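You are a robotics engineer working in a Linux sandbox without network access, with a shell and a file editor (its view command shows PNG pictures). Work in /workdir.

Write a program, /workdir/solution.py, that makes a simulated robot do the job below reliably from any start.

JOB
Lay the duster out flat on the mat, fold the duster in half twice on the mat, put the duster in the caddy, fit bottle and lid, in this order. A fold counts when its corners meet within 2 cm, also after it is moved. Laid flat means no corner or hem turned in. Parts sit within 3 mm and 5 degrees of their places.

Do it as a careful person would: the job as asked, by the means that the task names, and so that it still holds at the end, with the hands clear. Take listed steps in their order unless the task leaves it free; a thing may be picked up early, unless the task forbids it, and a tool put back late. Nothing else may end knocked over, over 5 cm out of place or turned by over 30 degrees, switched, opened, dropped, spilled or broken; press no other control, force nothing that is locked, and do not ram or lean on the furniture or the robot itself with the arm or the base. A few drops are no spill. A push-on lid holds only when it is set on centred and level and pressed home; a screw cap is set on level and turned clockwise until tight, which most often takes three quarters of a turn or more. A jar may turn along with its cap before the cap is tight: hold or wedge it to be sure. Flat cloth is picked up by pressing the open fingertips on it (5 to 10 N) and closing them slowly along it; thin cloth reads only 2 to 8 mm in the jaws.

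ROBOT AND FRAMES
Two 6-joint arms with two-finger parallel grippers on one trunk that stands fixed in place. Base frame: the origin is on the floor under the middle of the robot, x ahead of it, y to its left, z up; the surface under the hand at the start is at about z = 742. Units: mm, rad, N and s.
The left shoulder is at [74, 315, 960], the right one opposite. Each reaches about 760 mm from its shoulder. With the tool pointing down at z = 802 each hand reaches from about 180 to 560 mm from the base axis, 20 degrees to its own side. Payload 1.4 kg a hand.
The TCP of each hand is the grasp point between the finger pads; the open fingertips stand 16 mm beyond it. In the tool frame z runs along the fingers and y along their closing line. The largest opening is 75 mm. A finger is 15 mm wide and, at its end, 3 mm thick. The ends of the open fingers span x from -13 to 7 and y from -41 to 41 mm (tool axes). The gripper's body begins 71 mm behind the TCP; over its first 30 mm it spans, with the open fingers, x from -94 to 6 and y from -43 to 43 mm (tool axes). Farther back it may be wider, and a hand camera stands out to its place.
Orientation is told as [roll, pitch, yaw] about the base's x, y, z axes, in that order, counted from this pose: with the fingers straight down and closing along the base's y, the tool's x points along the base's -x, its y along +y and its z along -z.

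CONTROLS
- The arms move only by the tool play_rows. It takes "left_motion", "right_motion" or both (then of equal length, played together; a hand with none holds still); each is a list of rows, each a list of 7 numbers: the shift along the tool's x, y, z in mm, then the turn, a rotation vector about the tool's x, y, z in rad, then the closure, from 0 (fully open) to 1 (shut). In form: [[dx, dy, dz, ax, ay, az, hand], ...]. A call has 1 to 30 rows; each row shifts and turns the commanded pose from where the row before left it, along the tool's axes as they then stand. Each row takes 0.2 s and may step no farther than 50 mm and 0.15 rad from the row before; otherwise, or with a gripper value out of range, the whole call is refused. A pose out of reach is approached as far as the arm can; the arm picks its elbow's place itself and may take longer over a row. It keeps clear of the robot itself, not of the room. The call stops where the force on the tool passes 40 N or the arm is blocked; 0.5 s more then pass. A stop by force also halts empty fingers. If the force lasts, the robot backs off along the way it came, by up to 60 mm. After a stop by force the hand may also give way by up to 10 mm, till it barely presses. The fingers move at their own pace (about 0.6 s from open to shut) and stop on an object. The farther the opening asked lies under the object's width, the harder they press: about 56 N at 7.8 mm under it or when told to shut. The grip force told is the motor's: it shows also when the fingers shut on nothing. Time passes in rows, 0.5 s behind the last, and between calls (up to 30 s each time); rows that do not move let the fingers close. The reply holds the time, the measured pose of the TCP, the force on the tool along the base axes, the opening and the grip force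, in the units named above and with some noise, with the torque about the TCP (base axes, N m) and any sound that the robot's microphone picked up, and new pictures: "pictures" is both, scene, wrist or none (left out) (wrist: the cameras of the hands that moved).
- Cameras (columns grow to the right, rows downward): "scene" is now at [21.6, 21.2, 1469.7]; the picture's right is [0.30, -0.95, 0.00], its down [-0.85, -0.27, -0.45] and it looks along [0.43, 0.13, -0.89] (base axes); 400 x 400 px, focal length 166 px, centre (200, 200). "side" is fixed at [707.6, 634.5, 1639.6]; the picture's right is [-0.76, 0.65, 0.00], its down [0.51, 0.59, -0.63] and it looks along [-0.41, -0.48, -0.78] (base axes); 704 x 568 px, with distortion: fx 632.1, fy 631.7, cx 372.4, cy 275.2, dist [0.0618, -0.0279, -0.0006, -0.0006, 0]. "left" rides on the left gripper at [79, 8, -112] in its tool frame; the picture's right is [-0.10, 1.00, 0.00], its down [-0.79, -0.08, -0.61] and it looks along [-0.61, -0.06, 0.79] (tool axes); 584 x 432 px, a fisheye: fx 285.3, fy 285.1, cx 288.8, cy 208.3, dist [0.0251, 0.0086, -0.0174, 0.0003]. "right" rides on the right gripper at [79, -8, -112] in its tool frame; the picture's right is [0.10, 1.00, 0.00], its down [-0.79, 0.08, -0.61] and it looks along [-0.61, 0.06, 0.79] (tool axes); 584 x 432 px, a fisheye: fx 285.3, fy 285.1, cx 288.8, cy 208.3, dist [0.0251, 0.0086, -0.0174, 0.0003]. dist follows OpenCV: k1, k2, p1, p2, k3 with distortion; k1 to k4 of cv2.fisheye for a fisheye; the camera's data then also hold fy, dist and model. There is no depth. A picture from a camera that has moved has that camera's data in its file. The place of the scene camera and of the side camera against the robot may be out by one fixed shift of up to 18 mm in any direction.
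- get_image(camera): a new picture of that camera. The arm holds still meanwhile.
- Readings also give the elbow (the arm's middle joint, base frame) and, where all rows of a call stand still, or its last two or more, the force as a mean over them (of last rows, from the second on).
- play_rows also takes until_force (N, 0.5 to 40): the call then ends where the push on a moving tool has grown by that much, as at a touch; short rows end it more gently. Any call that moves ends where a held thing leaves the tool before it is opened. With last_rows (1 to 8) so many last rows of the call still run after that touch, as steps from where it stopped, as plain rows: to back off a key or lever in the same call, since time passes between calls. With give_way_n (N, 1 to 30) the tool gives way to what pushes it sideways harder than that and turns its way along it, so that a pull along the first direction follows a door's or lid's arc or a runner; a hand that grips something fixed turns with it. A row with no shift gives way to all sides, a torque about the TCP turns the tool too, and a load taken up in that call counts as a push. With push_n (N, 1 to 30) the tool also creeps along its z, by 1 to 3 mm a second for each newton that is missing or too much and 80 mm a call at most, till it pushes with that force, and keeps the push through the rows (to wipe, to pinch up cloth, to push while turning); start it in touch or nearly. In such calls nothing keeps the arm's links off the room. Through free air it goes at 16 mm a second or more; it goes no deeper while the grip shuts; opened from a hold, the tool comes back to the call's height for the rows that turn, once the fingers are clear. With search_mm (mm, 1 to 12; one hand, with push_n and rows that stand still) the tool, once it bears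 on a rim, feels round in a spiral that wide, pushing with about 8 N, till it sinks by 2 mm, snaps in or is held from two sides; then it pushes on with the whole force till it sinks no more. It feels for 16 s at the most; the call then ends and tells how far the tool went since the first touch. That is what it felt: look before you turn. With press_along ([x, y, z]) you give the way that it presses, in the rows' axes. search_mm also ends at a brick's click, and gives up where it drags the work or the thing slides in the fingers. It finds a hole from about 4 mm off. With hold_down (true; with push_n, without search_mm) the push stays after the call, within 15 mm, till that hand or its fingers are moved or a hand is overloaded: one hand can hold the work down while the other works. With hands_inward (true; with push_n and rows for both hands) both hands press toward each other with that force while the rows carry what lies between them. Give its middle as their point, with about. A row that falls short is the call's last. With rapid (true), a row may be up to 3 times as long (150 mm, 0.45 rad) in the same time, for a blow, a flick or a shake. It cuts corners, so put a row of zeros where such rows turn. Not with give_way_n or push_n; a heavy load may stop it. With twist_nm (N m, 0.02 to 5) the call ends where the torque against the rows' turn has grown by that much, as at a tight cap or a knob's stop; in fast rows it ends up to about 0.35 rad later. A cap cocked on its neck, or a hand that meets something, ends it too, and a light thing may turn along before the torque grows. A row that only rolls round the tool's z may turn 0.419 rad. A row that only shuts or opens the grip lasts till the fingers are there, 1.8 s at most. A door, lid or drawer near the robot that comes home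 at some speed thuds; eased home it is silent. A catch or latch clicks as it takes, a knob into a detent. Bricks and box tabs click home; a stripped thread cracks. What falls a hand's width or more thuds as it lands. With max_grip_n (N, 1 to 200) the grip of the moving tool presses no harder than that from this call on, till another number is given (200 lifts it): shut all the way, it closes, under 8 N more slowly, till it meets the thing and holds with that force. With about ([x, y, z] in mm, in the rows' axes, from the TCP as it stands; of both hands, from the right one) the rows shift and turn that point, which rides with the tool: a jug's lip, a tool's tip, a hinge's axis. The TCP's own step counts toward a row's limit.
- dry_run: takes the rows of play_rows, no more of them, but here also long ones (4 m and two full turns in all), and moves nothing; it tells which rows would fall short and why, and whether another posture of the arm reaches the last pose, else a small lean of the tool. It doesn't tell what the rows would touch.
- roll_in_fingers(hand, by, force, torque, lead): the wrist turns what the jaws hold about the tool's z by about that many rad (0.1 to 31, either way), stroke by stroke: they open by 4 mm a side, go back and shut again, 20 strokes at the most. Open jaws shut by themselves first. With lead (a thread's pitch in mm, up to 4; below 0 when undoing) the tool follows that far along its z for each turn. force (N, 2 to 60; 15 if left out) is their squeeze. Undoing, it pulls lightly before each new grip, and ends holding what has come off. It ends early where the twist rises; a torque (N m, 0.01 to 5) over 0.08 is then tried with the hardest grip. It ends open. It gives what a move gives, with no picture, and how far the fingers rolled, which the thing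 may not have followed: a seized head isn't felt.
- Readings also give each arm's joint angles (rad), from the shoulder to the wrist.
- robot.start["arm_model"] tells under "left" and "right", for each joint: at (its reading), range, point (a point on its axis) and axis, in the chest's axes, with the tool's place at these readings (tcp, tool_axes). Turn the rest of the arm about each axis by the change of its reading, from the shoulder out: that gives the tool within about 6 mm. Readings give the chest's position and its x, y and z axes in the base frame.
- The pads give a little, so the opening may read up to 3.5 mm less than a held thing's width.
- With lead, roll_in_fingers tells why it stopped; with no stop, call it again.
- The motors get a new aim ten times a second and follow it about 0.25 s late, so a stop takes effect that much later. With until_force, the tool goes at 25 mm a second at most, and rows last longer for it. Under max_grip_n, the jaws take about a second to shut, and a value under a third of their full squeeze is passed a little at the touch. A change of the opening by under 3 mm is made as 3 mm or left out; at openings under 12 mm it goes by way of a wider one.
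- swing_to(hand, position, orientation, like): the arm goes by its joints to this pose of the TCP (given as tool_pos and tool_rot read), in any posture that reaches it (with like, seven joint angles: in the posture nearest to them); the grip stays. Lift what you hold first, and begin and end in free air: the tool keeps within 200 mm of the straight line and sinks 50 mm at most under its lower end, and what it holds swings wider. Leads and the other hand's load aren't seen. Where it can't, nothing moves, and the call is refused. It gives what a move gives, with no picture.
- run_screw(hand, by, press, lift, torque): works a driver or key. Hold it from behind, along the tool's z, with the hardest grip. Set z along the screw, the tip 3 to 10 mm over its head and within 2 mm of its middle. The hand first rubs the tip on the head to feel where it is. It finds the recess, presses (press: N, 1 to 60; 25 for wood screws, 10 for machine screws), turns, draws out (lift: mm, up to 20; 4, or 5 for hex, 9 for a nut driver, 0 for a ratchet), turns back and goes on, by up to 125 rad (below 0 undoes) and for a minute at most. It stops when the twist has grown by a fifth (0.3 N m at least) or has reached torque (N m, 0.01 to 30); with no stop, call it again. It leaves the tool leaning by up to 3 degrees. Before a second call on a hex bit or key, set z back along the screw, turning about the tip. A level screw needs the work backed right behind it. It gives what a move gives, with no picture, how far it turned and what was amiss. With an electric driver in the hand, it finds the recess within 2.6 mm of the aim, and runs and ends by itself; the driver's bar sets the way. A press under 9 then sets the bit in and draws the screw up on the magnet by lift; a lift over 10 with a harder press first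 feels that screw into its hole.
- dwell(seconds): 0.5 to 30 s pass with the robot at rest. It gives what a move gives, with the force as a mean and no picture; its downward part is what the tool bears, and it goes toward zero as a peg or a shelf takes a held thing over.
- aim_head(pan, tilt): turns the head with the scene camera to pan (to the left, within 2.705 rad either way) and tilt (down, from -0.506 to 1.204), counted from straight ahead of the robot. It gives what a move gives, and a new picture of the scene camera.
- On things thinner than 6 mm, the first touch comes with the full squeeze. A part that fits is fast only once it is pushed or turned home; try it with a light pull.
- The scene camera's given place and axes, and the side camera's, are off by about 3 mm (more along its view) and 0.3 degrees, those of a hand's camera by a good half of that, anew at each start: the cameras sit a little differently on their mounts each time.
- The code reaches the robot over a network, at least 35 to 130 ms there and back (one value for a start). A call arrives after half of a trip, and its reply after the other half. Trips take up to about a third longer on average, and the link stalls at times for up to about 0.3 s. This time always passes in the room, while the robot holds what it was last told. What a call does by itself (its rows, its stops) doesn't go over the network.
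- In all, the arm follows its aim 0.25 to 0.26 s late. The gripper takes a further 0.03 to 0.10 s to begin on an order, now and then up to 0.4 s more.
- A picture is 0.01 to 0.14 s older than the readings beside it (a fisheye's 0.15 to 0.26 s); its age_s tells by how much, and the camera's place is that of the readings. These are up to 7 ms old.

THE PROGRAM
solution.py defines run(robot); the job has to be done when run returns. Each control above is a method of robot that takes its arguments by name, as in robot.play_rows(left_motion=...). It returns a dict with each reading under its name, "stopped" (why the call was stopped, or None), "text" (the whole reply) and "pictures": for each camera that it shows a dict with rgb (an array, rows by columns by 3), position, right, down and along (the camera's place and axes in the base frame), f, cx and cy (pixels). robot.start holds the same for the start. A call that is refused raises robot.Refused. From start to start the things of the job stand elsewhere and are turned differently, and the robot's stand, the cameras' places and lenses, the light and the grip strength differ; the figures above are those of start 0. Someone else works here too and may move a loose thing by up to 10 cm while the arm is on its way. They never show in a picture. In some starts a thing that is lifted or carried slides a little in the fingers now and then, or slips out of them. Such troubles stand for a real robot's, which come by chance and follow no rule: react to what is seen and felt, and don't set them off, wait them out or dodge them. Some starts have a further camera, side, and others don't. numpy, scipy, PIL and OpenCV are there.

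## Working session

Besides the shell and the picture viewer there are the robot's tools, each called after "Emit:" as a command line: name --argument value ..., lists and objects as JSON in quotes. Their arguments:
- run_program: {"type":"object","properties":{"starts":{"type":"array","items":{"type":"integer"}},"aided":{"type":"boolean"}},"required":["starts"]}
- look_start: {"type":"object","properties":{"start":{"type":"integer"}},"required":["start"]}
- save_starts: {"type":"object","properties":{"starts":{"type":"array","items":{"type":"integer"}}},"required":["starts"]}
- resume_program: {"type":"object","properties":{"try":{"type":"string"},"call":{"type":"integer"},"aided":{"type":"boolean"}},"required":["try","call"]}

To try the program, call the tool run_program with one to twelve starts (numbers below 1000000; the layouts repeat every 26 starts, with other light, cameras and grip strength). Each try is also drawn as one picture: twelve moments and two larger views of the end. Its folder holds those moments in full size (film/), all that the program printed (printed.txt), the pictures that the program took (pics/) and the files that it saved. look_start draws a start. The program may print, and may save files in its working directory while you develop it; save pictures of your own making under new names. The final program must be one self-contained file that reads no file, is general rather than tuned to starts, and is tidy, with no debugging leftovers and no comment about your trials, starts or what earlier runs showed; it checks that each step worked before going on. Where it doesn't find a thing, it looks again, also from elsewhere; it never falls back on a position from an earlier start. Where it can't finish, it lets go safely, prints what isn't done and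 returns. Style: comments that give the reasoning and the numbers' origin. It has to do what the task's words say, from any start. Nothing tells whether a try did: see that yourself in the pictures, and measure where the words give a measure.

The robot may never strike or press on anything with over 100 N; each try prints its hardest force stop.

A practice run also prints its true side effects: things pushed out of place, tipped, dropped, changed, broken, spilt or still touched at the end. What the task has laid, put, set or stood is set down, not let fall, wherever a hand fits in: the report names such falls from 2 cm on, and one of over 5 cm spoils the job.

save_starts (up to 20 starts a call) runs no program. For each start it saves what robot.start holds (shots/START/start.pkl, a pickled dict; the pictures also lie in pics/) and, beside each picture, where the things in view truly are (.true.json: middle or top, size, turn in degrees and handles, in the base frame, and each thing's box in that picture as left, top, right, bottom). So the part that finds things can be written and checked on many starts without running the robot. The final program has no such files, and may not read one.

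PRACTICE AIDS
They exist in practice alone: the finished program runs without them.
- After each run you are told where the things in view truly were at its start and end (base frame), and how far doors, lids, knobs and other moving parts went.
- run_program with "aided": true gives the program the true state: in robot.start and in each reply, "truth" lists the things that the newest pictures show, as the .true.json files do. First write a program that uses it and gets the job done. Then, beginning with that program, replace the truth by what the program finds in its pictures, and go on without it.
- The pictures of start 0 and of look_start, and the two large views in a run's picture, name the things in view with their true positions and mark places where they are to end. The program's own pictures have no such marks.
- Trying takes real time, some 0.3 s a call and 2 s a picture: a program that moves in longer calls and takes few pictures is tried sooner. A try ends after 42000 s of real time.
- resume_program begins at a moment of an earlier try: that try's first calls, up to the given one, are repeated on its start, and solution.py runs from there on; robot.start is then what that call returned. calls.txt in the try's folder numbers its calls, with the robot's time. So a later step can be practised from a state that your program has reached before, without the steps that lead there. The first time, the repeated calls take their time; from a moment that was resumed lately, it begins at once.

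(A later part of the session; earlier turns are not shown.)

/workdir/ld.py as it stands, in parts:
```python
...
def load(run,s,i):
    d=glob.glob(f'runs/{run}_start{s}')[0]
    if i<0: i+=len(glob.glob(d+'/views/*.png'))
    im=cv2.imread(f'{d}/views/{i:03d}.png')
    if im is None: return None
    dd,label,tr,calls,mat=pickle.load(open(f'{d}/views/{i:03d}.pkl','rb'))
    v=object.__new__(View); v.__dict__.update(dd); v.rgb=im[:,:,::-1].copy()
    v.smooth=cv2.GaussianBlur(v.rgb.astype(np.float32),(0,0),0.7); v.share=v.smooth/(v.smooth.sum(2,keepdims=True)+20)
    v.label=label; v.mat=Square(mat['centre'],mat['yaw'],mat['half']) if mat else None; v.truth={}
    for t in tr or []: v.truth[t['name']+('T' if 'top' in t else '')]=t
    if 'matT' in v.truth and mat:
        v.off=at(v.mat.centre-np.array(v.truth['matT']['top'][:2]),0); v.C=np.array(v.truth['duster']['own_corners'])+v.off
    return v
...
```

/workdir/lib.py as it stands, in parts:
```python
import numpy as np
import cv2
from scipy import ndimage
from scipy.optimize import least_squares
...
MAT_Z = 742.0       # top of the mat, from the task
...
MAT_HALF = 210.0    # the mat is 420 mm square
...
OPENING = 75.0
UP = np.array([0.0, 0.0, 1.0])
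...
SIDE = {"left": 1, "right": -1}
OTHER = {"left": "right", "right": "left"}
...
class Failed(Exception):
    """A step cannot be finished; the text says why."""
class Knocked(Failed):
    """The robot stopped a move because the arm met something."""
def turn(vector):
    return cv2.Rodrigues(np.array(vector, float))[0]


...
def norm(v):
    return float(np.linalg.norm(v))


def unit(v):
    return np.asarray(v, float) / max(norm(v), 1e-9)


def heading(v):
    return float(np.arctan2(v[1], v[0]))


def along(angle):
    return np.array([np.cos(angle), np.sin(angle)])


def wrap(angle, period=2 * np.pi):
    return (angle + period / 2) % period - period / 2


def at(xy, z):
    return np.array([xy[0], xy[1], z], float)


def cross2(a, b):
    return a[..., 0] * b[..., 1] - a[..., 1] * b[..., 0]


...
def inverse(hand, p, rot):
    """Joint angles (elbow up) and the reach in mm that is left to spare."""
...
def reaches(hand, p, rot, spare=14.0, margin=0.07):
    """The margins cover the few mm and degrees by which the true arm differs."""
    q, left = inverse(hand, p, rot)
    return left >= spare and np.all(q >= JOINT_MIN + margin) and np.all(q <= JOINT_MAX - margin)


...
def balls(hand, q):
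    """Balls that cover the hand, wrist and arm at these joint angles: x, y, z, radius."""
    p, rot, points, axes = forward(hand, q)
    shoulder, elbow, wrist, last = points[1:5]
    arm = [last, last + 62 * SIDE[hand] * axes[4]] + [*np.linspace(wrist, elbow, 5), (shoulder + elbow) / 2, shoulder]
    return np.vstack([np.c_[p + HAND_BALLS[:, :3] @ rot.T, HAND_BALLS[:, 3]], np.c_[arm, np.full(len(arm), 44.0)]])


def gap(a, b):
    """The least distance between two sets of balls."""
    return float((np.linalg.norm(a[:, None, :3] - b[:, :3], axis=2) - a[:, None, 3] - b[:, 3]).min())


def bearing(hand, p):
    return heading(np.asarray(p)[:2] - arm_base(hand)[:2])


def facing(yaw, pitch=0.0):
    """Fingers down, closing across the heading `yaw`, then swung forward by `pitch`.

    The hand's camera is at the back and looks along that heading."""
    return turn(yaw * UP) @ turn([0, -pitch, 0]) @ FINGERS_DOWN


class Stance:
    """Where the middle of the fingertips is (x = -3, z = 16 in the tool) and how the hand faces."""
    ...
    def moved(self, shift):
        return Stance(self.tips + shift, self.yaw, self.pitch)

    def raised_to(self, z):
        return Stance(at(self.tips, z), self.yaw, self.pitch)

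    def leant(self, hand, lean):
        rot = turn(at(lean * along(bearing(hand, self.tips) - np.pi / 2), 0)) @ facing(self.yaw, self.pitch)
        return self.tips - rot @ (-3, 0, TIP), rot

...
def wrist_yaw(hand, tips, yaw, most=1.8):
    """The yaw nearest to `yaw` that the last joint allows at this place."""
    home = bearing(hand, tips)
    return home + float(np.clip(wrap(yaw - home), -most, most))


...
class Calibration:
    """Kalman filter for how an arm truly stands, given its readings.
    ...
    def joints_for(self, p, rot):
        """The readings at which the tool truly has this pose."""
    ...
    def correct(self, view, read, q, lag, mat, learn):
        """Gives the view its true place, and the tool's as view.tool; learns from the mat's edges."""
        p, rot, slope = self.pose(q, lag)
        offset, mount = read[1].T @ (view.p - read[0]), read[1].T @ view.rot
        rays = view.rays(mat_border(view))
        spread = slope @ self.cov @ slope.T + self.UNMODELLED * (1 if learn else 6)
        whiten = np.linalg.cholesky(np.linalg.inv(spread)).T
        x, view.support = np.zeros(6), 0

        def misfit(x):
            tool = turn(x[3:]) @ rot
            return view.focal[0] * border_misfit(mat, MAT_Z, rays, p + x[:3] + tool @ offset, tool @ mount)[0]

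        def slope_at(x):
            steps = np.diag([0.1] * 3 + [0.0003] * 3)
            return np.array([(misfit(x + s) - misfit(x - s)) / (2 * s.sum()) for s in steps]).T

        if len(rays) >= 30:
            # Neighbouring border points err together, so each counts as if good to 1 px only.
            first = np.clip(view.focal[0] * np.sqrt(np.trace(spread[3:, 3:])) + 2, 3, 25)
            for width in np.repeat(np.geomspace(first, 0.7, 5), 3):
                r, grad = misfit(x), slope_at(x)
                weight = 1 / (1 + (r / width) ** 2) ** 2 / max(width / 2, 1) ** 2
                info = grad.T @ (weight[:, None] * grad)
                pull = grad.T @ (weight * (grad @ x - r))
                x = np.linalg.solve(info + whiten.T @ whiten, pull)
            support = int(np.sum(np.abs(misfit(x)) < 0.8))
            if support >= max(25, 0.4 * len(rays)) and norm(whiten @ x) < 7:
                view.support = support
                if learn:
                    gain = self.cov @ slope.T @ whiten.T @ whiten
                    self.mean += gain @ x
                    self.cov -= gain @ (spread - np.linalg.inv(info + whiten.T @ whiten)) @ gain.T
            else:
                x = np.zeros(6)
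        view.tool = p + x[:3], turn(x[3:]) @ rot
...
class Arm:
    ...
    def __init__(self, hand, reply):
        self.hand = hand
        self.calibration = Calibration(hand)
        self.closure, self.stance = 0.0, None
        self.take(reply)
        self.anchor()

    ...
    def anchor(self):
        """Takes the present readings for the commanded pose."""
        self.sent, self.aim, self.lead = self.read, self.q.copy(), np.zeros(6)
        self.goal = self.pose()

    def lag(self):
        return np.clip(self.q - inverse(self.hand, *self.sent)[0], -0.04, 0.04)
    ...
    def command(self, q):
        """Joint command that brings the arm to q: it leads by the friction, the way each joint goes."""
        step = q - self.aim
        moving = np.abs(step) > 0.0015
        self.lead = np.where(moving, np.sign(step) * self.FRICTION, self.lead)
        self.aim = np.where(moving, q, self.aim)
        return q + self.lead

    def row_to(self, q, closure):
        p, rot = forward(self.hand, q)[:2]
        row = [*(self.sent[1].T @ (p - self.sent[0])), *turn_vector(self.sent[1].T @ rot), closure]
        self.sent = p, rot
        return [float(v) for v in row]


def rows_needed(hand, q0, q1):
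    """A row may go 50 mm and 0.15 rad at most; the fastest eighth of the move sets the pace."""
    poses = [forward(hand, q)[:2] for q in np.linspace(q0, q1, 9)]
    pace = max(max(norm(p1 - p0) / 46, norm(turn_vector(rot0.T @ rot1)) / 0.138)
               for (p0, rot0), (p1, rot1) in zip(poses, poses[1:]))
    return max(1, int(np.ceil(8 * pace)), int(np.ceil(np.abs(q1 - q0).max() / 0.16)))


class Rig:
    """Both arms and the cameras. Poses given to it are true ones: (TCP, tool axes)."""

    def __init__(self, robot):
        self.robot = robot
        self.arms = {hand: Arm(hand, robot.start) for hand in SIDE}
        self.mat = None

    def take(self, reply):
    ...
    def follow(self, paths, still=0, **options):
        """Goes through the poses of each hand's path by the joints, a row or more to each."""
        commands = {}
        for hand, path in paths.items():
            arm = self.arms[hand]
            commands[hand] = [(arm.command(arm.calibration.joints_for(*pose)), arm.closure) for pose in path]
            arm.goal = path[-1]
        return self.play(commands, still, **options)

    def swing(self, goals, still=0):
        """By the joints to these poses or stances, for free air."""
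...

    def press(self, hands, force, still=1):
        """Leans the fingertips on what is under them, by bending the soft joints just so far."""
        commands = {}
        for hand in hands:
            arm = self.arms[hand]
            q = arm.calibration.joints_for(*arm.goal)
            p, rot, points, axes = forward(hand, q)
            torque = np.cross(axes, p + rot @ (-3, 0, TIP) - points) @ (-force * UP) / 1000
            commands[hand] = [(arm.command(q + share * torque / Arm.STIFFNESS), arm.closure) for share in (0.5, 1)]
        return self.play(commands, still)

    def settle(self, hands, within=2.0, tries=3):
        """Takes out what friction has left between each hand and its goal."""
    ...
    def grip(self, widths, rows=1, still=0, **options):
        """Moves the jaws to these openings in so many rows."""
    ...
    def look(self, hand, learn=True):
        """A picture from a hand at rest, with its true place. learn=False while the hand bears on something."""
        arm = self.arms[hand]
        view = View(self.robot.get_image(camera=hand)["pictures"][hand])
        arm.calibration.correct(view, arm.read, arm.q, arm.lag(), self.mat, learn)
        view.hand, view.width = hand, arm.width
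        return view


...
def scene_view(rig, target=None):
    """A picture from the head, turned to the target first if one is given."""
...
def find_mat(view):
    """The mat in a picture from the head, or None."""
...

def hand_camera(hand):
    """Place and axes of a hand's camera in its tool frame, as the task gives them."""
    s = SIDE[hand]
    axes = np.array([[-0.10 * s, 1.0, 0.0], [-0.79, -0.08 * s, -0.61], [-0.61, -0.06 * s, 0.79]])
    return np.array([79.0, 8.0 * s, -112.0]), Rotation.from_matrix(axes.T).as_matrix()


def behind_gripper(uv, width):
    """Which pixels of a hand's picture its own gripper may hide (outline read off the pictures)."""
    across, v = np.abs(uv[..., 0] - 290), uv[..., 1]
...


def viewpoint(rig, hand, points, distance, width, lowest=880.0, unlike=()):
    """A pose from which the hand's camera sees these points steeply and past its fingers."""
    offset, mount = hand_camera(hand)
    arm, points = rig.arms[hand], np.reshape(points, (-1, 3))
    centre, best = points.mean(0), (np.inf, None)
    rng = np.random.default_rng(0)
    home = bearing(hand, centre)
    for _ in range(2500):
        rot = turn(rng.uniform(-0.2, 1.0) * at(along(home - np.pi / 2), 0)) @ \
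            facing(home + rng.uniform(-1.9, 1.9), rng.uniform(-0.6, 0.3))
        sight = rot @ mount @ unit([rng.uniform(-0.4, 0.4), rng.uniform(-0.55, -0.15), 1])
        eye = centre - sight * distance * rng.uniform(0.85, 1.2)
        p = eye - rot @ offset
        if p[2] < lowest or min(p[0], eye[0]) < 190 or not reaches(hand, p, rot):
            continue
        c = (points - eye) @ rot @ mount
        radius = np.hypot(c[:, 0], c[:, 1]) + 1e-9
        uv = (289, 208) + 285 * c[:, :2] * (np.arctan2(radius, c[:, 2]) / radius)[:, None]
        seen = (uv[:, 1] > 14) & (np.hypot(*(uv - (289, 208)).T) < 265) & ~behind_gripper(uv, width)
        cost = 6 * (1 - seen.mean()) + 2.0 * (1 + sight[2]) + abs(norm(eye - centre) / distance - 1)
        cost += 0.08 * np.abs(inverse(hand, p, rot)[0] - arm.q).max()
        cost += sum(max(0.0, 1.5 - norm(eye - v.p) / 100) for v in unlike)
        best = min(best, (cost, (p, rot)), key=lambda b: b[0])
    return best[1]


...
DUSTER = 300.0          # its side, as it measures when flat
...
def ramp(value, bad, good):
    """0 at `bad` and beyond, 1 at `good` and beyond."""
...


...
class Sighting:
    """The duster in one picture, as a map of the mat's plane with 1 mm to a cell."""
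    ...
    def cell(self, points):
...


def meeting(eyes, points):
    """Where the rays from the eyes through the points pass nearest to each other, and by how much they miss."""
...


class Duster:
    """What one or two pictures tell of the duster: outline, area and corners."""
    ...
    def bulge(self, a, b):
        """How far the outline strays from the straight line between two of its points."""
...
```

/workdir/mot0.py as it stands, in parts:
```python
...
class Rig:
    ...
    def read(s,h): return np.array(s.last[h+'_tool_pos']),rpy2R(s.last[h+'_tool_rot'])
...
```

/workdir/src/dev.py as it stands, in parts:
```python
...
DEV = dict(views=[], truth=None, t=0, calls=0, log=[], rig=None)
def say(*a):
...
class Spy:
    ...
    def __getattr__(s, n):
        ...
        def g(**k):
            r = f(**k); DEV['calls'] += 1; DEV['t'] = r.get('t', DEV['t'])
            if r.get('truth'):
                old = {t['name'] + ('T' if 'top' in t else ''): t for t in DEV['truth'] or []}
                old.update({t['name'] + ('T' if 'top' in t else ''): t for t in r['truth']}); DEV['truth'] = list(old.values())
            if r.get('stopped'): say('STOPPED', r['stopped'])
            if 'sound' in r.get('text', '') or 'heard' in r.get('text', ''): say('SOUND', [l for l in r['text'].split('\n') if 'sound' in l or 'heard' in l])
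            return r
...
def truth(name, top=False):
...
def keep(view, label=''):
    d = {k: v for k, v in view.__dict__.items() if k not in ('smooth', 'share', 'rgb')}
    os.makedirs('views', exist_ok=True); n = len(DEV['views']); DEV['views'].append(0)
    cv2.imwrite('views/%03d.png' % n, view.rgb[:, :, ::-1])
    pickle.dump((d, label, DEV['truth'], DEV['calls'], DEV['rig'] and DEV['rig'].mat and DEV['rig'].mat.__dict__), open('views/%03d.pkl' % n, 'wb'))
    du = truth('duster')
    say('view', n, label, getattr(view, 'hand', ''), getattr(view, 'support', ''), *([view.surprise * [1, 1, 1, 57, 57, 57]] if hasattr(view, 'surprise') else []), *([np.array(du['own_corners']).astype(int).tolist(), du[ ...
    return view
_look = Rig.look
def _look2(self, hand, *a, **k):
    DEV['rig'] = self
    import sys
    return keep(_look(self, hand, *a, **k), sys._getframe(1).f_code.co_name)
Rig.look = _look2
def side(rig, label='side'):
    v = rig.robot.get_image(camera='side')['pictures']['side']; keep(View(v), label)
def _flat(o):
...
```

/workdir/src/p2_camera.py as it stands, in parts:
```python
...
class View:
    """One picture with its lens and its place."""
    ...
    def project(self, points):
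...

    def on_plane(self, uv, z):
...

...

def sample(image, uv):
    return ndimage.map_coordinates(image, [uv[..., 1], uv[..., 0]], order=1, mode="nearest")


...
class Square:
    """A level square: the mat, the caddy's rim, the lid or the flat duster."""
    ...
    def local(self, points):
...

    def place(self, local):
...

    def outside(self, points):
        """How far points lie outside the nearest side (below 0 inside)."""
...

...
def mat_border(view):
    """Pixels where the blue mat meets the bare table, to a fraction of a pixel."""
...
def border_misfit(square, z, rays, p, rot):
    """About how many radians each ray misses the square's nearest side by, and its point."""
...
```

View /workdir/v/a.png

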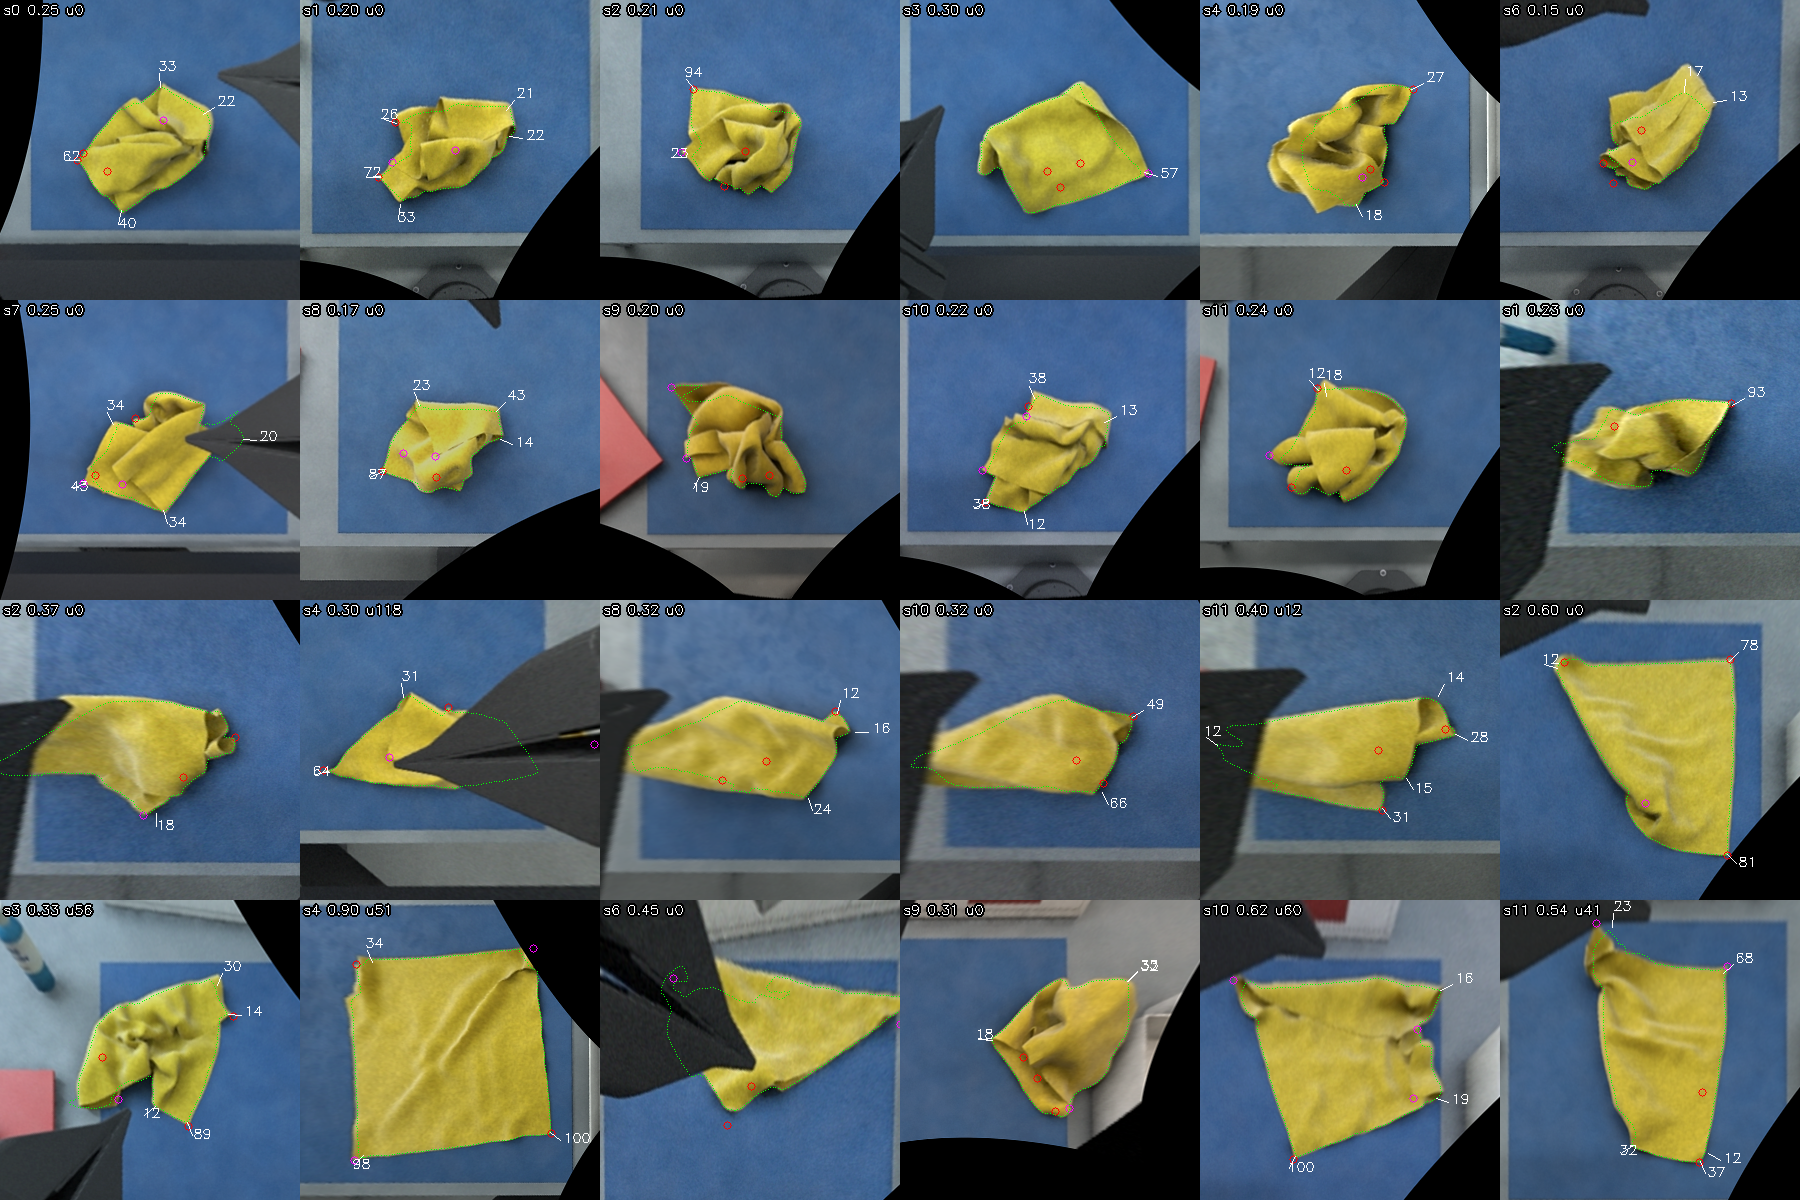

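```bash
cd /workdir && python3 - <<'E'
p='src/p3_arm.py'; s=open(p).read()
old=s[s.index("        rays = view.rays(mat_border(view))"):s.index("        spread = slope @ self.cov")]
s=s.replace(old,'''        rays = view.rays(mat_border(view))
        rays = rays[np.abs(mat.outside(border_misfit(mat, MAT_Z, rays, p + rot @ offset, rot @ mount)[1])) < 90]
''')
s=s.replace('''                weight = 1 / (1 + (r / width) ** 2) ** 2 / max(width / 2, 1) ** 2
''','''                # What hides the mat gives false edges inside it, never outside.
                weight = 1 / (1 + (r / width / np.where(r > 0, 1 + width / 8, 1)) ** 2) ** 2 / max(width / 2, 1) ** 2
''')
s=s.replace('''            support = int(np.sum(np.abs(misfit(x)) < 0.8))
            if support >= max(25, 0.4 * len(rays)) and norm(whiten @ x) < 7:''','''            r = misfit(x)
            support = int(np.sum(np.abs(r) < 0.8))
            if support >= max(25, 0.4 * len(r)) and np.mean(r > 2.5) < 0.08 and norm(whiten @ x) < 7:''')
i=s.index("class Rig:"); j=s.index("    def press(self")
s=s[:i]+'''def straight(starts, legs):
    """Poses on straight lines from stance to stance; each leg is ({hand: stance}, mm to a row)."""
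    paths = {hand: [] for hand in legs[0][0]}
    for goals, step in legs:
        # The yaw is counted from the arm's bearing, so it never passes the last joint's end stops.
        ends = {hand: [np.r_[s.tips, wrap(s.yaw - bearing(hand, s.tips)), s.pitch] for s in (starts[hand], goal)]
                for hand, goal in goals.items()}
        count = int(np.ceil(max(max(norm((b - a)[:3]) / step, norm((b - a)[3:]) / 0.12, 1) for a, b in ends.values())))
        for hand, (a, b) in ends.items():
            paths[hand] += [Stance(x[:3], x[3] + bearing(hand, x), x[4]).pose(hand)
                            for x in np.linspace(a, b, count + 1)[1:]]
        starts = goals
    return paths


class Rig:
    """Both arms and the cameras. Poses given to it are true ones: (TCP, tool axes)."""

    # The beam that carries the arms, as a box (footprint, top); measured in the side pictures.
    BEAM = Square((-360, 0), 0, 500), 885.0

    def __init__(self, robot):
        self.robot = robot
        self.arms = {hand: Arm(hand, robot.start) for hand in SIDE}
        self.mat = None
        self.room = []      # further boxes to keep out of

    def take(self, reply):
        for arm in self.arms.values():
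            arm.take(reply)
        return reply

    def angles(self, hand):
        return inverse(hand, *self.arms[hand].goal)[0]

    def room_gap(self, shape):
        """How clear one arm's balls are of the table, the boxes and its own shoulder."""
        gaps = [gap(shape[:8], shape[-2:]), (shape[1:, 2] - shape[1:, 3]).min() - MAT_Z]
        for square, top in self.room + [self.BEAM]:
            beside = np.linalg.norm(np.maximum(np.abs(square.local(shape[:-1])) - square.half, 0), axis=1)
            gaps.append((np.hypot(beside, np.maximum(shape[:-1, 2] - top, 0)) - shape[:-1, 3]).min())
        return min(gaps)

    def clearance(self, angles):
        """The least gap in mm with these hands at these joint angles, and the other as it stands."""
        shapes = {hand: balls(hand, angles[hand] if hand in angles else self.angles(hand)) for hand in SIDE}
        return min(gap(*shapes.values()) - 12, *(self.room_gap(shapes[hand]) for hand in angles))

    def path_clearance(self, paths):
        return min(self.clearance({hand: inverse(hand, *pose)[0] for hand, pose in zip(paths, poses)})
                   for poses in zip(*paths.values()))

    def play(self, commands, still=0, **options):
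        """Plays joint commands, given for each hand as a list of (angles, closure)."""
        steps = {hand: [] for hand in commands}
        last = {hand: inverse(hand, *self.arms[hand].sent)[0] for hand in commands}
        for step in zip(*commands.values()):
            parts = max(rows_needed(hand, last[hand], q) for hand, (q, _) in zip(commands, step))
            for hand, (q, closure) in zip(commands, step):
                steps[hand] += [(between, closure) for between in np.linspace(last[hand], q, parts + 1)[1:]]
                last[hand], self.arms[hand].closure = q, closure
        for hand in commands:
            steps[hand] += [(last[hand], self.arms[hand].closure)] * still
        for first in range(0, len(steps[hand]), 30):
            rows = {hand + "_motion": [self.arms[hand].row_to(*step) for step in steps[hand][first:first + 30]]
                    for hand in commands}
            stopped = self.take(self.robot.play_rows(**rows, **options))["stopped"]
            if not stopped:
                continue
            for hand in commands:   # after a stop the robot commands the pose that it measures
                self.arms[hand].sent = self.arms[hand].read
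            if "left the tool" not in stopped:
                for hand in commands:
                    self.arms[hand].anchor()
                raise Knocked(stopped)
            # Cloth that shifts between closing jaws stops a call too, so go on; the caller checks its grip.
            row = re.search(r"row (\\d+)", stopped)
            done = min(first + (int(row.group(1)) if row else 30), len(steps[hand]) - 1)
            return self.play({hand: steps[hand][done:] for hand in commands}, **options)

    def follow(self, paths, still=0, **options):
        """Goes through the poses of each hand's path by the joints, a row or more to each."""
        commands = {}
        for hand, path in paths.items():
            arm = self.arms[hand]
            commands[hand] = [(arm.command(arm.calibration.joints_for(*pose)), arm.closure) for pose in path]
            arm.goal = path[-1]
        self.play(commands, still, **options)

    def swing(self, goals, still=0):
        """By the joints to these poses or stances, round about if the straight way is not clear."""
        poses = {hand: goal.pose(hand) if isinstance(goal, Stance) else goal for hand, goal in goals.items()}
        now = {hand: self.arms[hand].goal for hand in goals}
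        rest = {hand: rest_stance(hand).pose(hand) for hand in goals}
        risen, above = ({hand: raised(hand, *where[hand]) for hand in goals} for where in (now, poses))
        routes = [[], [above], [risen], [risen, above]]
        routes += [[risen, {**risen, hand: above[hand]}, above] for hand in goals]
        routes += [[risen, rest, {**rest, hand: above[hand]}, above] for hand in goals]

        def least_gap(route):
            stops = [np.array([inverse(hand, *stop[hand])[0] for hand in goals]) for stop in [now] + route + [poses]]
            return min(self.clearance(dict(zip(goals, q))) for a, b in zip(stops, stops[1:]) for q in np.linspace(a, b, 12))

        enough = min(5, *(self.path_clearance({hand: [end[hand]] for hand in goals}) - 3 for end in (now, poses)))
        route = next((route for route in routes if least_gap(route) >= enough), None)
        if route is None:
            route = max(routes, key=least_gap)
            if least_gap(route) < enough - 25:   # more than the balls and boxes have to spare
                raise Failed("no clear way for the arm")
        for hand, goal in goals.items():
            self.arms[hand].stance = goal if isinstance(goal, Stance) else None
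        self.follow({hand: [stop[hand] for stop in route + [poses]] for hand in goals}, still)

    def line(self, *legs, still=0, **options):
        """Straight from stance to stance; each leg is ({hand: stance}, mm to a row)."""
        paths = straight({hand: arm.stance for hand, arm in self.arms.items()}, legs)
        for hand, stance in legs[-1][0].items():
            self.arms[hand].stance = stance
        self.follow(paths, still, **options)

    def shifted(self, hands, shift):
        return {hand: self.arms[hand].stance.moved(shift) for hand in hands}

'''+s[j:]
s=s.replace("        return self.play(commands, still)\n","        self.play(commands, still)\n").replace("        return self.play(commands, still, **options)\n\n    def look","        self.play(commands, still, **options)\n\n    def look")
s=s.replace('''        self.closure, self.stance = 0.0, None
''','''        self.closure = 0.0
''').replace('''        self.goal = self.pose()

    def lag''','''        self.goal, self.stance = self.pose(), None

    def lag''')
s=s.replace('''        view.hand, view.width = hand, arm.width
        return view''','''        rows, cols = view.rgb.shape[:2]
        covered = behind_gripper(np.stack(np.meshgrid(np.arange(cols), np.arange(rows)), -1), arm.width).astype(np.uint8)
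        for *centre, radius in balls(OTHER[hand], self.angles(OTHER[hand])):
            size = view.focal[0] * (radius + 15) / max(norm(centre - view.p), 100)
            cv2.circle(covered, tuple(int(x) for x in view.project(centre)[0]), int(size), 1, -1)
        view.covered = covered > 0
        return view''')
s=s.replace('''def rows_needed(''','''def rest_stance(hand):
    """Up and out to the side, out of the other hand's way and of the head's view."""
    return Stance((280, 400 * SIDE[hand], 965), 0, 0.15)


def raised(hand, p, rot):
    """This pose moved up over everything on the table, and inward where the reach asks for it."""
    inward = -at(along(bearing(hand, p)), 0)
    for back in range(0, 120, 15):
        higher = at(p, max(p[2], 915)) + back * inward
        if reaches(hand, higher, rot, spare=5, margin=0):
            return higher, rot
    return p, rot


def rows_needed(''')
open(p,'w').write(s)

p='src/p1_geometry.py'; s=open(p).read()
s=s.replace("import numpy as np\nimport cv2\n","import re\n\nimport cv2\nimport numpy as np\n")
open(p,'w').write(s)

p='src/p4_looking.py'; s=open(p).read()
i=s.index("def viewpoint(")
s=s[:i]+'''def viewpoint(rig, hand, points, distance, unlike=(), divide=None):
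    """A pose from which the hand's camera sees these points steeply and past its shut fingers.

    With `divide`, the arm keeps to its own side of that y, for the other's sake."""
    offset, mount = hand_camera(hand)
    points, now = np.reshape(points, (-1, 3)), rig.angles(hand)
    centre, best = points.mean(0), (np.inf, None)
    home, rng = bearing(hand, centre), np.random.default_rng(0)
    for _ in range(5000):
        rot = turn(rng.uniform(-0.2, 1.0) * at(along(home - np.pi / 2), 0)) @ \\
            facing(home + rng.uniform(-2.0, 2.0), rng.uniform(-0.7, 0.3))
        sight = rot @ mount @ unit([rng.uniform(-0.6, 0.6), rng.uniform(-0.5, -0.1), 1])
        eye = centre - sight * distance * rng.uniform(0.85, 1.2)
        p = eye - rot @ offset
        if sight[2] > -0.7 or not reaches(hand, p, rot):
            continue
        c = (points - eye) @ rot @ mount
        radius = np.hypot(c[:, 0], c[:, 1]) + 1e-9
        uv = (289, 208) + 285 * c[:, :2] * (np.arctan2(radius, c[:, 2]) / radius)[:, None]
        seen = (uv[:, 1] > 12) & (np.hypot(*(uv - (289, 208)).T) < 275) & ~behind_gripper(uv, 0)
        q = inverse(hand, p, rot)[0]
        cost = 8 * (1 - seen.mean()) + 3 * (1 + sight[2]) + abs(norm(eye - centre) / distance - 1)
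        cost += 0.1 * np.abs(q - now).max() + sum(max(0.0, 1.5 - norm(eye - v.p) / 100) for v in unlike)
        if cost >= best[0]:
            continue
        shape = balls(hand, q)
        if divide is None:
            apart = gap(shape, balls(OTHER[hand], rig.angles(OTHER[hand])))
        else:
            apart = 2 * (SIDE[hand] * (shape[:, 1] - divide) - shape[:, 3]).min()
        if apart > 30 and rig.room_gap(shape) > 25:
            best = cost, (p, rot)
    if best[1] is None:
        raise Failed("the %s hand finds no place to look from" % hand)
    return best[1]


def park(rig, hands, still=0):
    goals = {hand: rest_stance(hand) for hand in hands
             if norm(rig.arms[hand].goal[0] - rest_stance(hand).pose(hand)[0]) > 1}
    if goals:
        rig.swing(goals, still)


def look_at(rig, hands, points, distance, unlike=()):
    """Moves these empty hands to good viewpoints and takes a picture with each."""
    divide = float(np.clip(np.mean(points, axis=0)[1], -20, 80)) if len(hands) == 2 else None
    poses = {hand: viewpoint(rig, hand, points, distance, unlike, divide) for hand in hands}
    for hand in hands:
        rig.arms[hand].closure = 1.0
    rig.swing(poses, still=3)
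    return [rig.look(hand) for hand in hands]


def spread_over(square, z, count=5):
    grid = np.linspace(-square.half, square.half, count)
    return np.array([at(square.place((a, b)), z) for a in grid for b in grid])


def around_mat(mat):
    """Boxes for whatever may stand round the mat: the bottle and lid on the left, the caddy
    on the right, and the leaflet that leans back behind it. Heights are those of these things."""
    far = MAT_HALF + 500
    return [(Square(mat.place(centre), mat.yaw, 500), top) for centre, top in (
        ((0, far + 22), 846), ((0, -far - 34), 797), ((far + 30, 0), 830), ((far + 85, 0), 1010))]


def calibrate(rig):
    """Finds the mat, then lets each hand see it from several sides until its pictures hold no surprise."""
    park(rig, SIDE, still=1)
    for target in ((430, 50), (430, 300), (430, -250), (700, 0)):
        rig.mat = find_mat(scene_view(rig, np.array(target, float)))
        if rig.mat is not None:
            break
    else:
        raise Failed("the mat was not found")
    rig.room = around_mat(rig.mat)
    seen, agreed = [], dict.fromkeys(SIDE, 0)
    for _ in range(6):
        seen = seen[-4:] + look_at(rig, SIDE, spread_over(rig.mat, MAT_Z), 430, unlike=seen)
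        for hand, view in zip(SIDE, seen[-2:]):
            if view.support < 100 or (agreed[hand] and norm(view.surprise[:3]) > 16):
                rig.arms[hand].calibration, agreed[hand] = Calibration(hand), 0
            else:
                agreed[hand] += 1
        if min(agreed.values()) >= 2:
            return
    raise Failed("the hands do not see the mat's edges")
'''
# behind_gripper belongs with the cameras
i=s.index("def hand_camera("); j=s.index("def viewpoint(")
cam=s[i:j]; s=s[:i]+s[j:]
open(p,'w').write(s)
p='src/p2_camera.py'; s=open(p).read()
s=s.replace("def sample(image, uv):",cam+"def sample(image, uv):")
open(p,'w').write(s)
E
cat > src/p6_cloth_work.py <<'E'


# ----------------------------------------------------------------------------
# Handling the duster
# ----------------------------------------------------------------------------

INSET = 19.0        # a corner is pinched this far in, so both fingertips stand on cloth
BITE = 30.0         # opening for a pinch; it gathers a ridge half as high
PRESS = 6.0         # N; the task says 5 to 10
HELD = 0.3          # empty jaws read 0, one doubled layer about 1.6 mm
SPAN = DUSTER - INSET * np.sqrt(2)      # between the pinches of two neighbouring corners


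def work_square(mat):
    """Where the duster is laid out: well on the mat, and as near both arms as that allows."""
    play = MAT_HALF - DUSTER / 2 - 15
    return Square(mat.place(np.clip(mat.local(np.array([410.0, 0.0])), -play, play)), mat.yaw, DUSTER / 2)


def survey(rig, hands, square, distance=420):
    """Looks at the duster where it should be, and again from elsewhere if part of it is hidden."""
    duster, views = None, []
    for _ in range(3):
        views += look_at(rig, hands, spread_over(square, MAT_Z), distance, unlike=views)
        try:
            duster = Duster(views[-len(hands):], rig.mat)
        except Failed:
            square, distance = rig.mat, 480
            continue
        if duster.unseen < 15 or len(hands) == 1:
            break
        square = Square(duster.centre, 0, np.abs(duster.border - duster.centre).max())
    if duster is None:
        raise Failed("the duster was not found on the mat")
    return duster


def stances_at(rig, hand, tips, yaws):
    """Ways to set both fingertips down at this place, as (cost, stance), the best first.

    Far places need the hand swung forward, which works only when it faces away from its shoulder.
    `yaws` are the wanted ones, counted from that direction."""
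    found, home = [], bearing(hand, tips)
    for yaw in sorted({*np.clip(yaws, -1.8, 1.8), *np.arange(-1.8, 1.81, 0.15)}):
        for pitch in sorted(np.arange(-0.4, 0.71, 0.05), key=abs):
            stance = Stance(tips, home + yaw, pitch)
            pose = stance.leant(hand, 0)
            if reaches(hand, *pose) and reaches(hand, *stance.moved(25 * UP).leant(hand, 0)):
                if rig.room_gap(balls(hand, inverse(hand, *pose)[0])) > 0:
                    found.append((np.abs(yaw - np.array(yaws)).min() + 0.8 * abs(pitch), stance))
                break
    return sorted(found, key=lambda f: f[0])


def pinch_stances(rig, hand, corner, inset=INSET):
    """The jaws close across the corner's diagonal; the hand may face along it either way."""
    tips = at(corner.tip[:2] - inset * corner.out, MAT_Z)
    yaw = wrap(heading(corner.out) - bearing(hand, tips))
    return stances_at(rig, hand, tips, [yaw - np.pi, yaw, yaw + np.pi])


def holding(rig):
    return [hand for hand, arm in rig.arms.items() if arm.closure == 1 and HELD < arm.width < 20]


def find_again(view, corner):
    """The corner's tip as a close look shows it, or None if the duster is no longer there."""
    sighting, best = Sighting(view, corner.tip, 90), (np.inf, None)
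    for other in sighting.corners:
        spot, miss = meeting((corner.eye, other.eye), (corner.tip, other.tip))
        level = view.on_plane(view.project(other.tip), corner.tip[2])[0]
        # Two looks from much the same side don't tell the height.
        crossed = norm(np.cross(unit(spot - corner.eye), unit(spot - other.eye))) > 0.35
        tip = spot if crossed and miss < 5 and MAT_Z - 4 < spot[2] < MAT_Z + 40 else level
        if other.out @ corner.out > 0.6 and norm(tip[:2] - corner.tip[:2]) < 20:
            best = min(best, (norm(tip - corner.tip), tip), key=lambda b: b[0])
    if best[1] is not None:
        return best[1]
    inner, outer = (sighting.cell(corner.tip[:2] + reach * corner.out) for reach in (-14, 25))
    return corner.tip if (sighting.cloth | sighting.hidden)[inner] and not sighting.cloth[outer] else None


def pinch(rig, grips, bite=BITE, force=PRESS):
    """Pinches up the duster at {hand: (corner, stance)}, and tells which hands got hold of it.

    Someone may have moved it while the arm was on its way, so each hand looks again from close by."""
    for hand in grips:
        rig.arms[hand].closure = 1 - bite / OPENING
    rig.swing({hand: stance.moved(at(-12 * along(stance.yaw), 75)) for hand, (_, stance) in grips.items()}, still=3)
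    spots = {}
    for hand, (corner, stance) in grips.items():
        tip = find_again(rig.look(hand), corner)
        if tip is None:
            return []
        spots[hand] = stance.moved(at(tip - corner.tip, 0))

    def over(height):
        return {hand: stance.moved(height * UP) for hand, stance in spots.items()}

    rig.line((over(40), 25), (over(12), 14), still=1)
    rig.settle(grips, tries=1)
    rig.line((over(2), 10))
    rig.press(grips, force)
    rig.grip(dict.fromkeys(grips, 0), rows=4, still=1)
    rig.line((over(12), 8), (over(35), 15))
    return [hand for hand in grips if hand in holding(rig)]


def let_go(rig, hands, bite=BITE, force=0.0):
    """Opens as far as the pinch closed, which smooths its ridge out again, and rises."""
    if force:
        rig.press(hands, force)
    rig.grip(dict.fromkeys(hands, bite), rows=3, still=2)
    rig.line((rig.shifted(hands, 20 * UP), 10), (rig.shifted(hands, 110 * UP), 40))


def retreat(rig):
    """After a knock or a failed step: lets go, and gets both hands up and away."""
    for _ in range(3):
        try:
            rig.grip(dict.fromkeys(SIDE, 55), still=2)
            rig.follow({hand: [raised(hand, *arm.goal)] for hand, arm in rig.arms.items()})
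            park(rig, SIDE)
            return
        except Failed as failure:
            print("while backing off:", failure)


def draw_out(rig, hand):
    """Lifts the duster by one hand and trails it across the mat, ending low and still holding it."""
    mat, side, stance = rig.mat, SIDE[hand], rig.arms[hand].stance
    near = max(mat.local(np.array([300.0, 0.0]))[0], -160)
    start, end = mat.place((near + 180, -185 * side)), mat.place((near, 185 * side))
    # The diagonal of 424 mm, less the inset, just clears the mat from this height.
    top = Stance(at(start, MAT_Z + 410), bearing(hand, start))
    middle = (stance.tips[:2] + mat.centre) / 2
    park(rig, [OTHER[hand]])
    rig.line(({hand: Stance(at(middle, 980), wrist_yaw(hand, middle, stance.yaw))}, 40), ({hand: top}, 40), still=2)
    if hand in holding(rig):
        rig.line(({hand: Stance(at(end, MAT_Z + 50), wrist_yaw(hand, end, heading(start - end), 1.0))}, 30))


class Spreading:
    """The way in which both hands, from these stances, lift the duster, stretch it and lay it down."""

    TOP = MAT_Z + DUSTER + 25

    def __init__(self, rig, stances, body):
        self.rig, self.stances, self.work = rig, stances, work_square(rig.mat)
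        left, right = stances["left"].tips[:2], stances["right"].tips[:2]
        self.width, self.middle = norm(left - right), (left + right) / 2
        self.twist = wrap(self.work.yaw + np.pi / 2 - heading(left - right))
        # The held hem is drawn away from the robot or toward it, whichever keeps the same
        # face up: turning the duster over would twist the corners in the jaws.
        self.way = 1 if cross2(unit(left - right), body - self.middle) > -25 else -1

    def yaw(self, hand, place, share=1.0):
        """The hand's yaw, counted from its bearing, when it has turned along with the duster."""
        stance = self.stances[hand]
        home = bearing(hand, stance.tips)
        return wrap(stance.yaw - home) + share * self.twist + home - bearing(hand, place)

    def hold(self, middle, z, width, share=1.0):
        across = along(self.work.yaw + np.pi / 2 - (1 - share) * self.twist) * width / 2
        places = {hand: middle + side * across for hand, side in SIDE.items()}
        return {hand: Stance(at(p, z), bearing(hand, p) + np.clip(self.yaw(hand, p, share), -1.8, 1.8))
                for hand, p in places.items()}

    def middle_at(self, ahead, width):
        """The held hem's middle, so far along the way; a wide hold moves toward the mat's middle."""
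        mat, play = self.rig.mat, max(MAT_HALF - 25 - width / 2, 0)
        x, y = mat.local(self.work.place((self.way * ahead, 0)))
        return mat.place((x, np.clip(y, -play, play)))

    def hang(self, width):
        return self.hold(self.middle_at(SPAN / 2 - DUSTER - 15, width), self.TOP, width)

    def lift(self):
        width = max(self.width - 12, min(self.width, 230))
        legs = [(self.hold(self.middle + (self.work.centre - self.middle) * share, z, width, share), 40)
                for share, z in ((0.15, 860), (0.5, 960), (0.85, 1030))]
        return legs + [(self.hang(width), 40)]

    def is_clear(self):
        return self.rig.path_clearance(straight(self.stances, self.lift())) > 0

    def stretch(self):
        """Parts the hands until the soft arms stay behind their command, and tells the width."""
        arms = self.rig.arms
        width = norm(arms["left"].stance.tips - arms["right"].stance.tips)
        while width < DUSTER * np.sqrt(2) and len(holding(self.rig)) == 2:
            width += 22
            self.rig.line((self.hang(width), 11), still=1)
            reached = norm(arms["left"].tips() - arms["right"].tips())
            say('stretch', width, reached, arms['left'].force, arms['right'].force) #DEV
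            if width - reached > 14:
                return reached - 3
        return width

    def run(self):
        rig = self.rig
        rig.line(*self.lift())
        width = self.stretch()
        side(rig) #DEV
        if len(holding(rig)) < 2:
            return
        ends = {}
        for hand, stance in self.hold(self.middle_at(SPAN / 2, width), MAT_Z + 4, width).items():
            found = stances_at(rig, hand, stance.tips, [self.yaw(hand, stance.tips)])
            ends[hand] = found[0][1] if found else stance
        back = at(-self.way * self.work.axes[0], 0)
        # The free hem meets the mat while the hands move on, so it trails instead of curling under.
        rig.line((self.hang(width), 20), ({hand: s.moved(45 * back + 25 * UP) for hand, s in ends.items()}, 30),
                 ({hand: s.moved(8 * back + 6 * UP) for hand, s in ends.items()}, 15), (ends, 6), still=1)
        let_go(rig, SIDE, force=DEV['var'] % 2 * 2.5)


def best_pair(rig, duster, least):
    """Grips for both hands on what is most likely one hem, or None if no pair is worth `least`."""
    pairs = []
    for i, a in enumerate(duster.corners[:5]):
        for b in duster.corners[i + 1:9]:
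            length = norm(a.tip - b.tip)
            worth = a.quality * (0.35 + 0.65 * ramp(b.quality, 0, 0.8))
            worth *= 0.3 + 0.7 * ramp(duster.bulge(a.tip, b.tip), 30, 12)
            worth *= 0.15 + 0.85 * ramp(length, 170, 270) * ramp(length, 335, 312)
            if worth > least and length > 185:
                pairs += [(worth, a, b), (worth, b, a)]
    known, best = {}, (least, None)
    for worth, *corners in sorted(pairs, key=lambda p: -p[0]):
        if worth <= best[0] or corners[0].tip[1] < corners[1].tip[1] - 110:
            continue
        for key in zip(SIDE, corners):
            if key not in known:
                known[key] = pinch_stances(rig, *key)[:8]
        choices = [(a[0] + b[0], a[1], b[1]) for a in known["left", corners[0]] for b in known["right", corners[1]]]
        for cost, left, right in sorted(choices, key=lambda c: c[0])[:20]:
            spreading = Spreading(rig, {"left": left, "right": right}, duster.centre)
            value = worth * np.exp(-0.12 * cost - 0.1 * abs(spreading.twist))
            if value <= best[0]:
                break
            if rig.path_clearance({"left": [left.pose("left")], "right": [right.pose("right")]}) > 0 and spreading.is_clear():
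                best = value, {"left": (corners[0], left), "right": (corners[1], right)}
                break
    say('pair', best[0], least) #DEV
    return best[1]


def best_first_grip(rig, duster):
    """One hand's grip on the likeliest corner; the hand on the mat's side trails it out more easily."""
    best = 0.0, None
    for corner in duster.corners[:6]:
        for hand in SIDE:
            for cost, stance in pinch_stances(rig, hand, corner)[:1]:
                value = corner.quality * np.exp(-0.25 * cost + SIDE[hand] * (rig.mat.centre[1] - 40) / 500)
                best = max(best, (value, {hand: (corner, stance)}), key=lambda b: b[0])
    return best[1]


def best_second_grip(rig, hand, duster):
    """The free hand's grip on the trailed-out duster: the held corner's neighbour, if that shows."""
    held, best = rig.arms[OTHER[hand]].stance, (0.0, None)
    for corner in duster.corners[:8]:
        length = norm(corner.tip - held.tips)
        worth = corner.quality * (1 + 1.5 * ramp(length, 225, 260) * ramp(length, 320, 295))
        if length < 205 or worth <= best[0]:
            continue
        for cost, stance in pinch_stances(rig, hand, corner)[:6]:
            spreading = Spreading(rig, {hand: stance, OTHER[hand]: held}, duster.centre)
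            if rig.path_clearance({hand: [stance.pose(hand)]}) > 0 and spreading.is_clear():
                best = max(best, (worth * np.exp(-0.15 * cost), {hand: (corner, stance)}), key=lambda b: b[0])
                break
    return best[1]


def spread_once(rig, duster, afresh):
    """One round of opening the duster out. Every round tends to free more of its hem and corners."""
    best = duster.corners[0].quality if duster.corners else 0
    grips = None if afresh else best_pair(rig, duster, max(best * (0.22 - 0.18 * ramp(duster.spread, 0.4, 0.8)), 0.02))
    if grips is None:
        grips = best_first_grip(rig, duster)
        if grips is None:
            raise Failed("no corner of the duster is in reach")
        park(rig, [hand for hand in SIDE if hand not in grips])
    tell('grips', grips) #DEV
    hands = pinch(rig, grips)
    say('held', hands, [a.width for a in rig.arms.values()]) #DEV
    if len(hands) == 1:
        draw_out(rig, hands[0])
        free = OTHER[hands[0]]
        if hands[0] in holding(rig):
            duster = survey(rig, [free], Square(rig.mat.place((work_square(rig.mat).local(rig.mat.centre)[0] * -0.5, 70 * SIDE[free])), 0, 135), 370)
            grips = best_second_grip(rig, free, duster)
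            tell('second', grips) #DEV
            if grips is not None:
                pinch(rig, grips)
        say('held', holding(rig), [a.width for a in rig.arms.values()]) #DEV
    if len(holding(rig)) == 2:
        Spreading(rig, {hand: arm.stance for hand, arm in rig.arms.items()}, duster.centre).run()
    for hand in holding(rig):
        # With one hand left on it, it is trailed out and set down rather than dropped.
        if rig.arms[hand].stance.tips[2] > MAT_Z + 60:
            draw_out(rig, hand)
        rig.line(({hand: rig.arms[hand].stance.raised_to(MAT_Z + 12)}, 20))
        let_go(rig, [hand])


def flat_corners(duster, mat):
    """The four corners (near right, far right, far left, near left) if the duster lies flat, else None.

    A corner that is turned in leaves a blunt outline and short sides; a turned-in hem or a pleat, too little area."""
    if duster.spread < 0.955 or duster.unseen:
        return None
    corners = sorted(duster.corners[:4], key=lambda c: heading(mat.axes @ (c.tip[:2] - duster.centre)))
    if len(corners) < 4 or any(c.quality < 0.5 or mat.outside(c.tip) > 0 for c in corners):
        return None
    for a, b in zip(corners, corners[1:] + corners[:1]):
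        if abs(norm(a.tip - b.tip) - DUSTER) > 12 or duster.bulge(a.tip, b.tip) > 10:
            return None
    return corners


def flatten(rig, rounds=14):
    """Opens the duster out until it lies flat on the mat, and returns its corners."""
    work, before = work_square(rig.mat), 0.0
    for _ in range(rounds):
        try:
            duster = survey(rig, SIDE, Square(work.centre, work.yaw, work.half + 20))
            corners = flat_corners(duster, rig.mat)
            say('ROUND', _, 'spread', duster.spread, 'true', truth('duster')['lies_open'] if truth('duster') else '', 'top', truth('duster')['top_z'] if truth('duster') else '', 'unseen', duster.unseen, [round(c.quality, 2) for c in duster.corners[:6]], corners is not None) #DEV
            if corners is not None:
                return corners
            # A round that opened nothing would only repeat itself: two layers were pinched as one.
            afresh = duster.spread < min(before + 0.03, 0.62)
            before = 0.0 if afresh else duster.spread
            spread_once(rig, duster, afresh)
        except Failed as failure:
            print("while opening out the duster:", failure)
            say('FAILED', failure) #DEV
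            retreat(rig)
    raise Failed("the duster does not lie flat")
E
cat >> src/dev.py <<'E'
try: DEV['var']=int(os.getcwd().split('start')[-1].split('_')[0])
except Exception: DEV['var']=0
def tell(label,grips):
    if not grips: return say(label,None)
    du=truth('duster'); off=DEV['rig'].mat.centre-truth('mat',True)['top'][:2] if du else 0
    for h,(c,s) in grips.items():
        d=np.linalg.norm(np.array(du['own_corners'])[:,:2]+off-c.tip[:2],axis=1) if du else np.zeros(1)
        say(label,h,c.tip,'q',c.quality,'own',int(d.argmin()),float(d.min()),'yaw-out',int(np.degrees(wrap(s.yaw-heading(c.out)))),'pitch',s.pitch)
E
python3 - <<'E'
p='/workdir/src/dev.py'; s=open(p).read()
s=s.replace("return keep(_look(self, hand, *a, **k), sys._getframe(1).f_code.co_name)","v=_look(self, hand, *a, **k); v.hand=hand; v.width=self.arms[hand].width\n    return keep(v, sys._getframe(1).f_code.co_name.replace('<listcomp>','look_at'))")
s=s.replace("d = {k: v for k, v in view.__dict__.items() if k not in ('smooth', 'share', 'rgb')}","d = {k: (np.packbits(v) if k == 'covered' else v) for k, v in view.__dict__.items() if k not in ('smooth', 'share', 'rgb')}")
s=s.replace("    v = rig.robot.get_image(camera='side')['pictures']['side']; keep(View(v), label)","    try: keep(View(rig.robot.get_image(camera='side')['pictures']['side']), label)\n    except rig.robot.Refused: pass")
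s=s.replace("if r.get('stopped'): say('STOPPED', r['stopped'])","if r.get('stopped'): say('STOPPED', r['stopped'], '|', r.get('text','')[:0])")
open(p,'w').write(s)
p='/workdir/ld.py'; s=open(p).read()
s=s.replace("    v.label=label;","    if hasattr(v,'covered'): v.covered=np.unpackbits(v.covered).reshape(v.rgb.shape[:2])>0\n    v.label=label;")
open(p,'w').write(s)
E
cat > build.sh <<'E'
#!/bin/bash
cd /workdir
cat src/p[0-9]*.py | grep -v '#DEV$' > lib.py
if [ "$1" = dev ]; then cat src/p[0-9]*.py src/dev.py $2 > solution.py; else cp lib.py solution.py; fi
python3 -c "import ast;ast.parse(open('solution.py').read());ast.parse(open('lib.py').read())"
E
./build.sh
```

```text
(no output)
```

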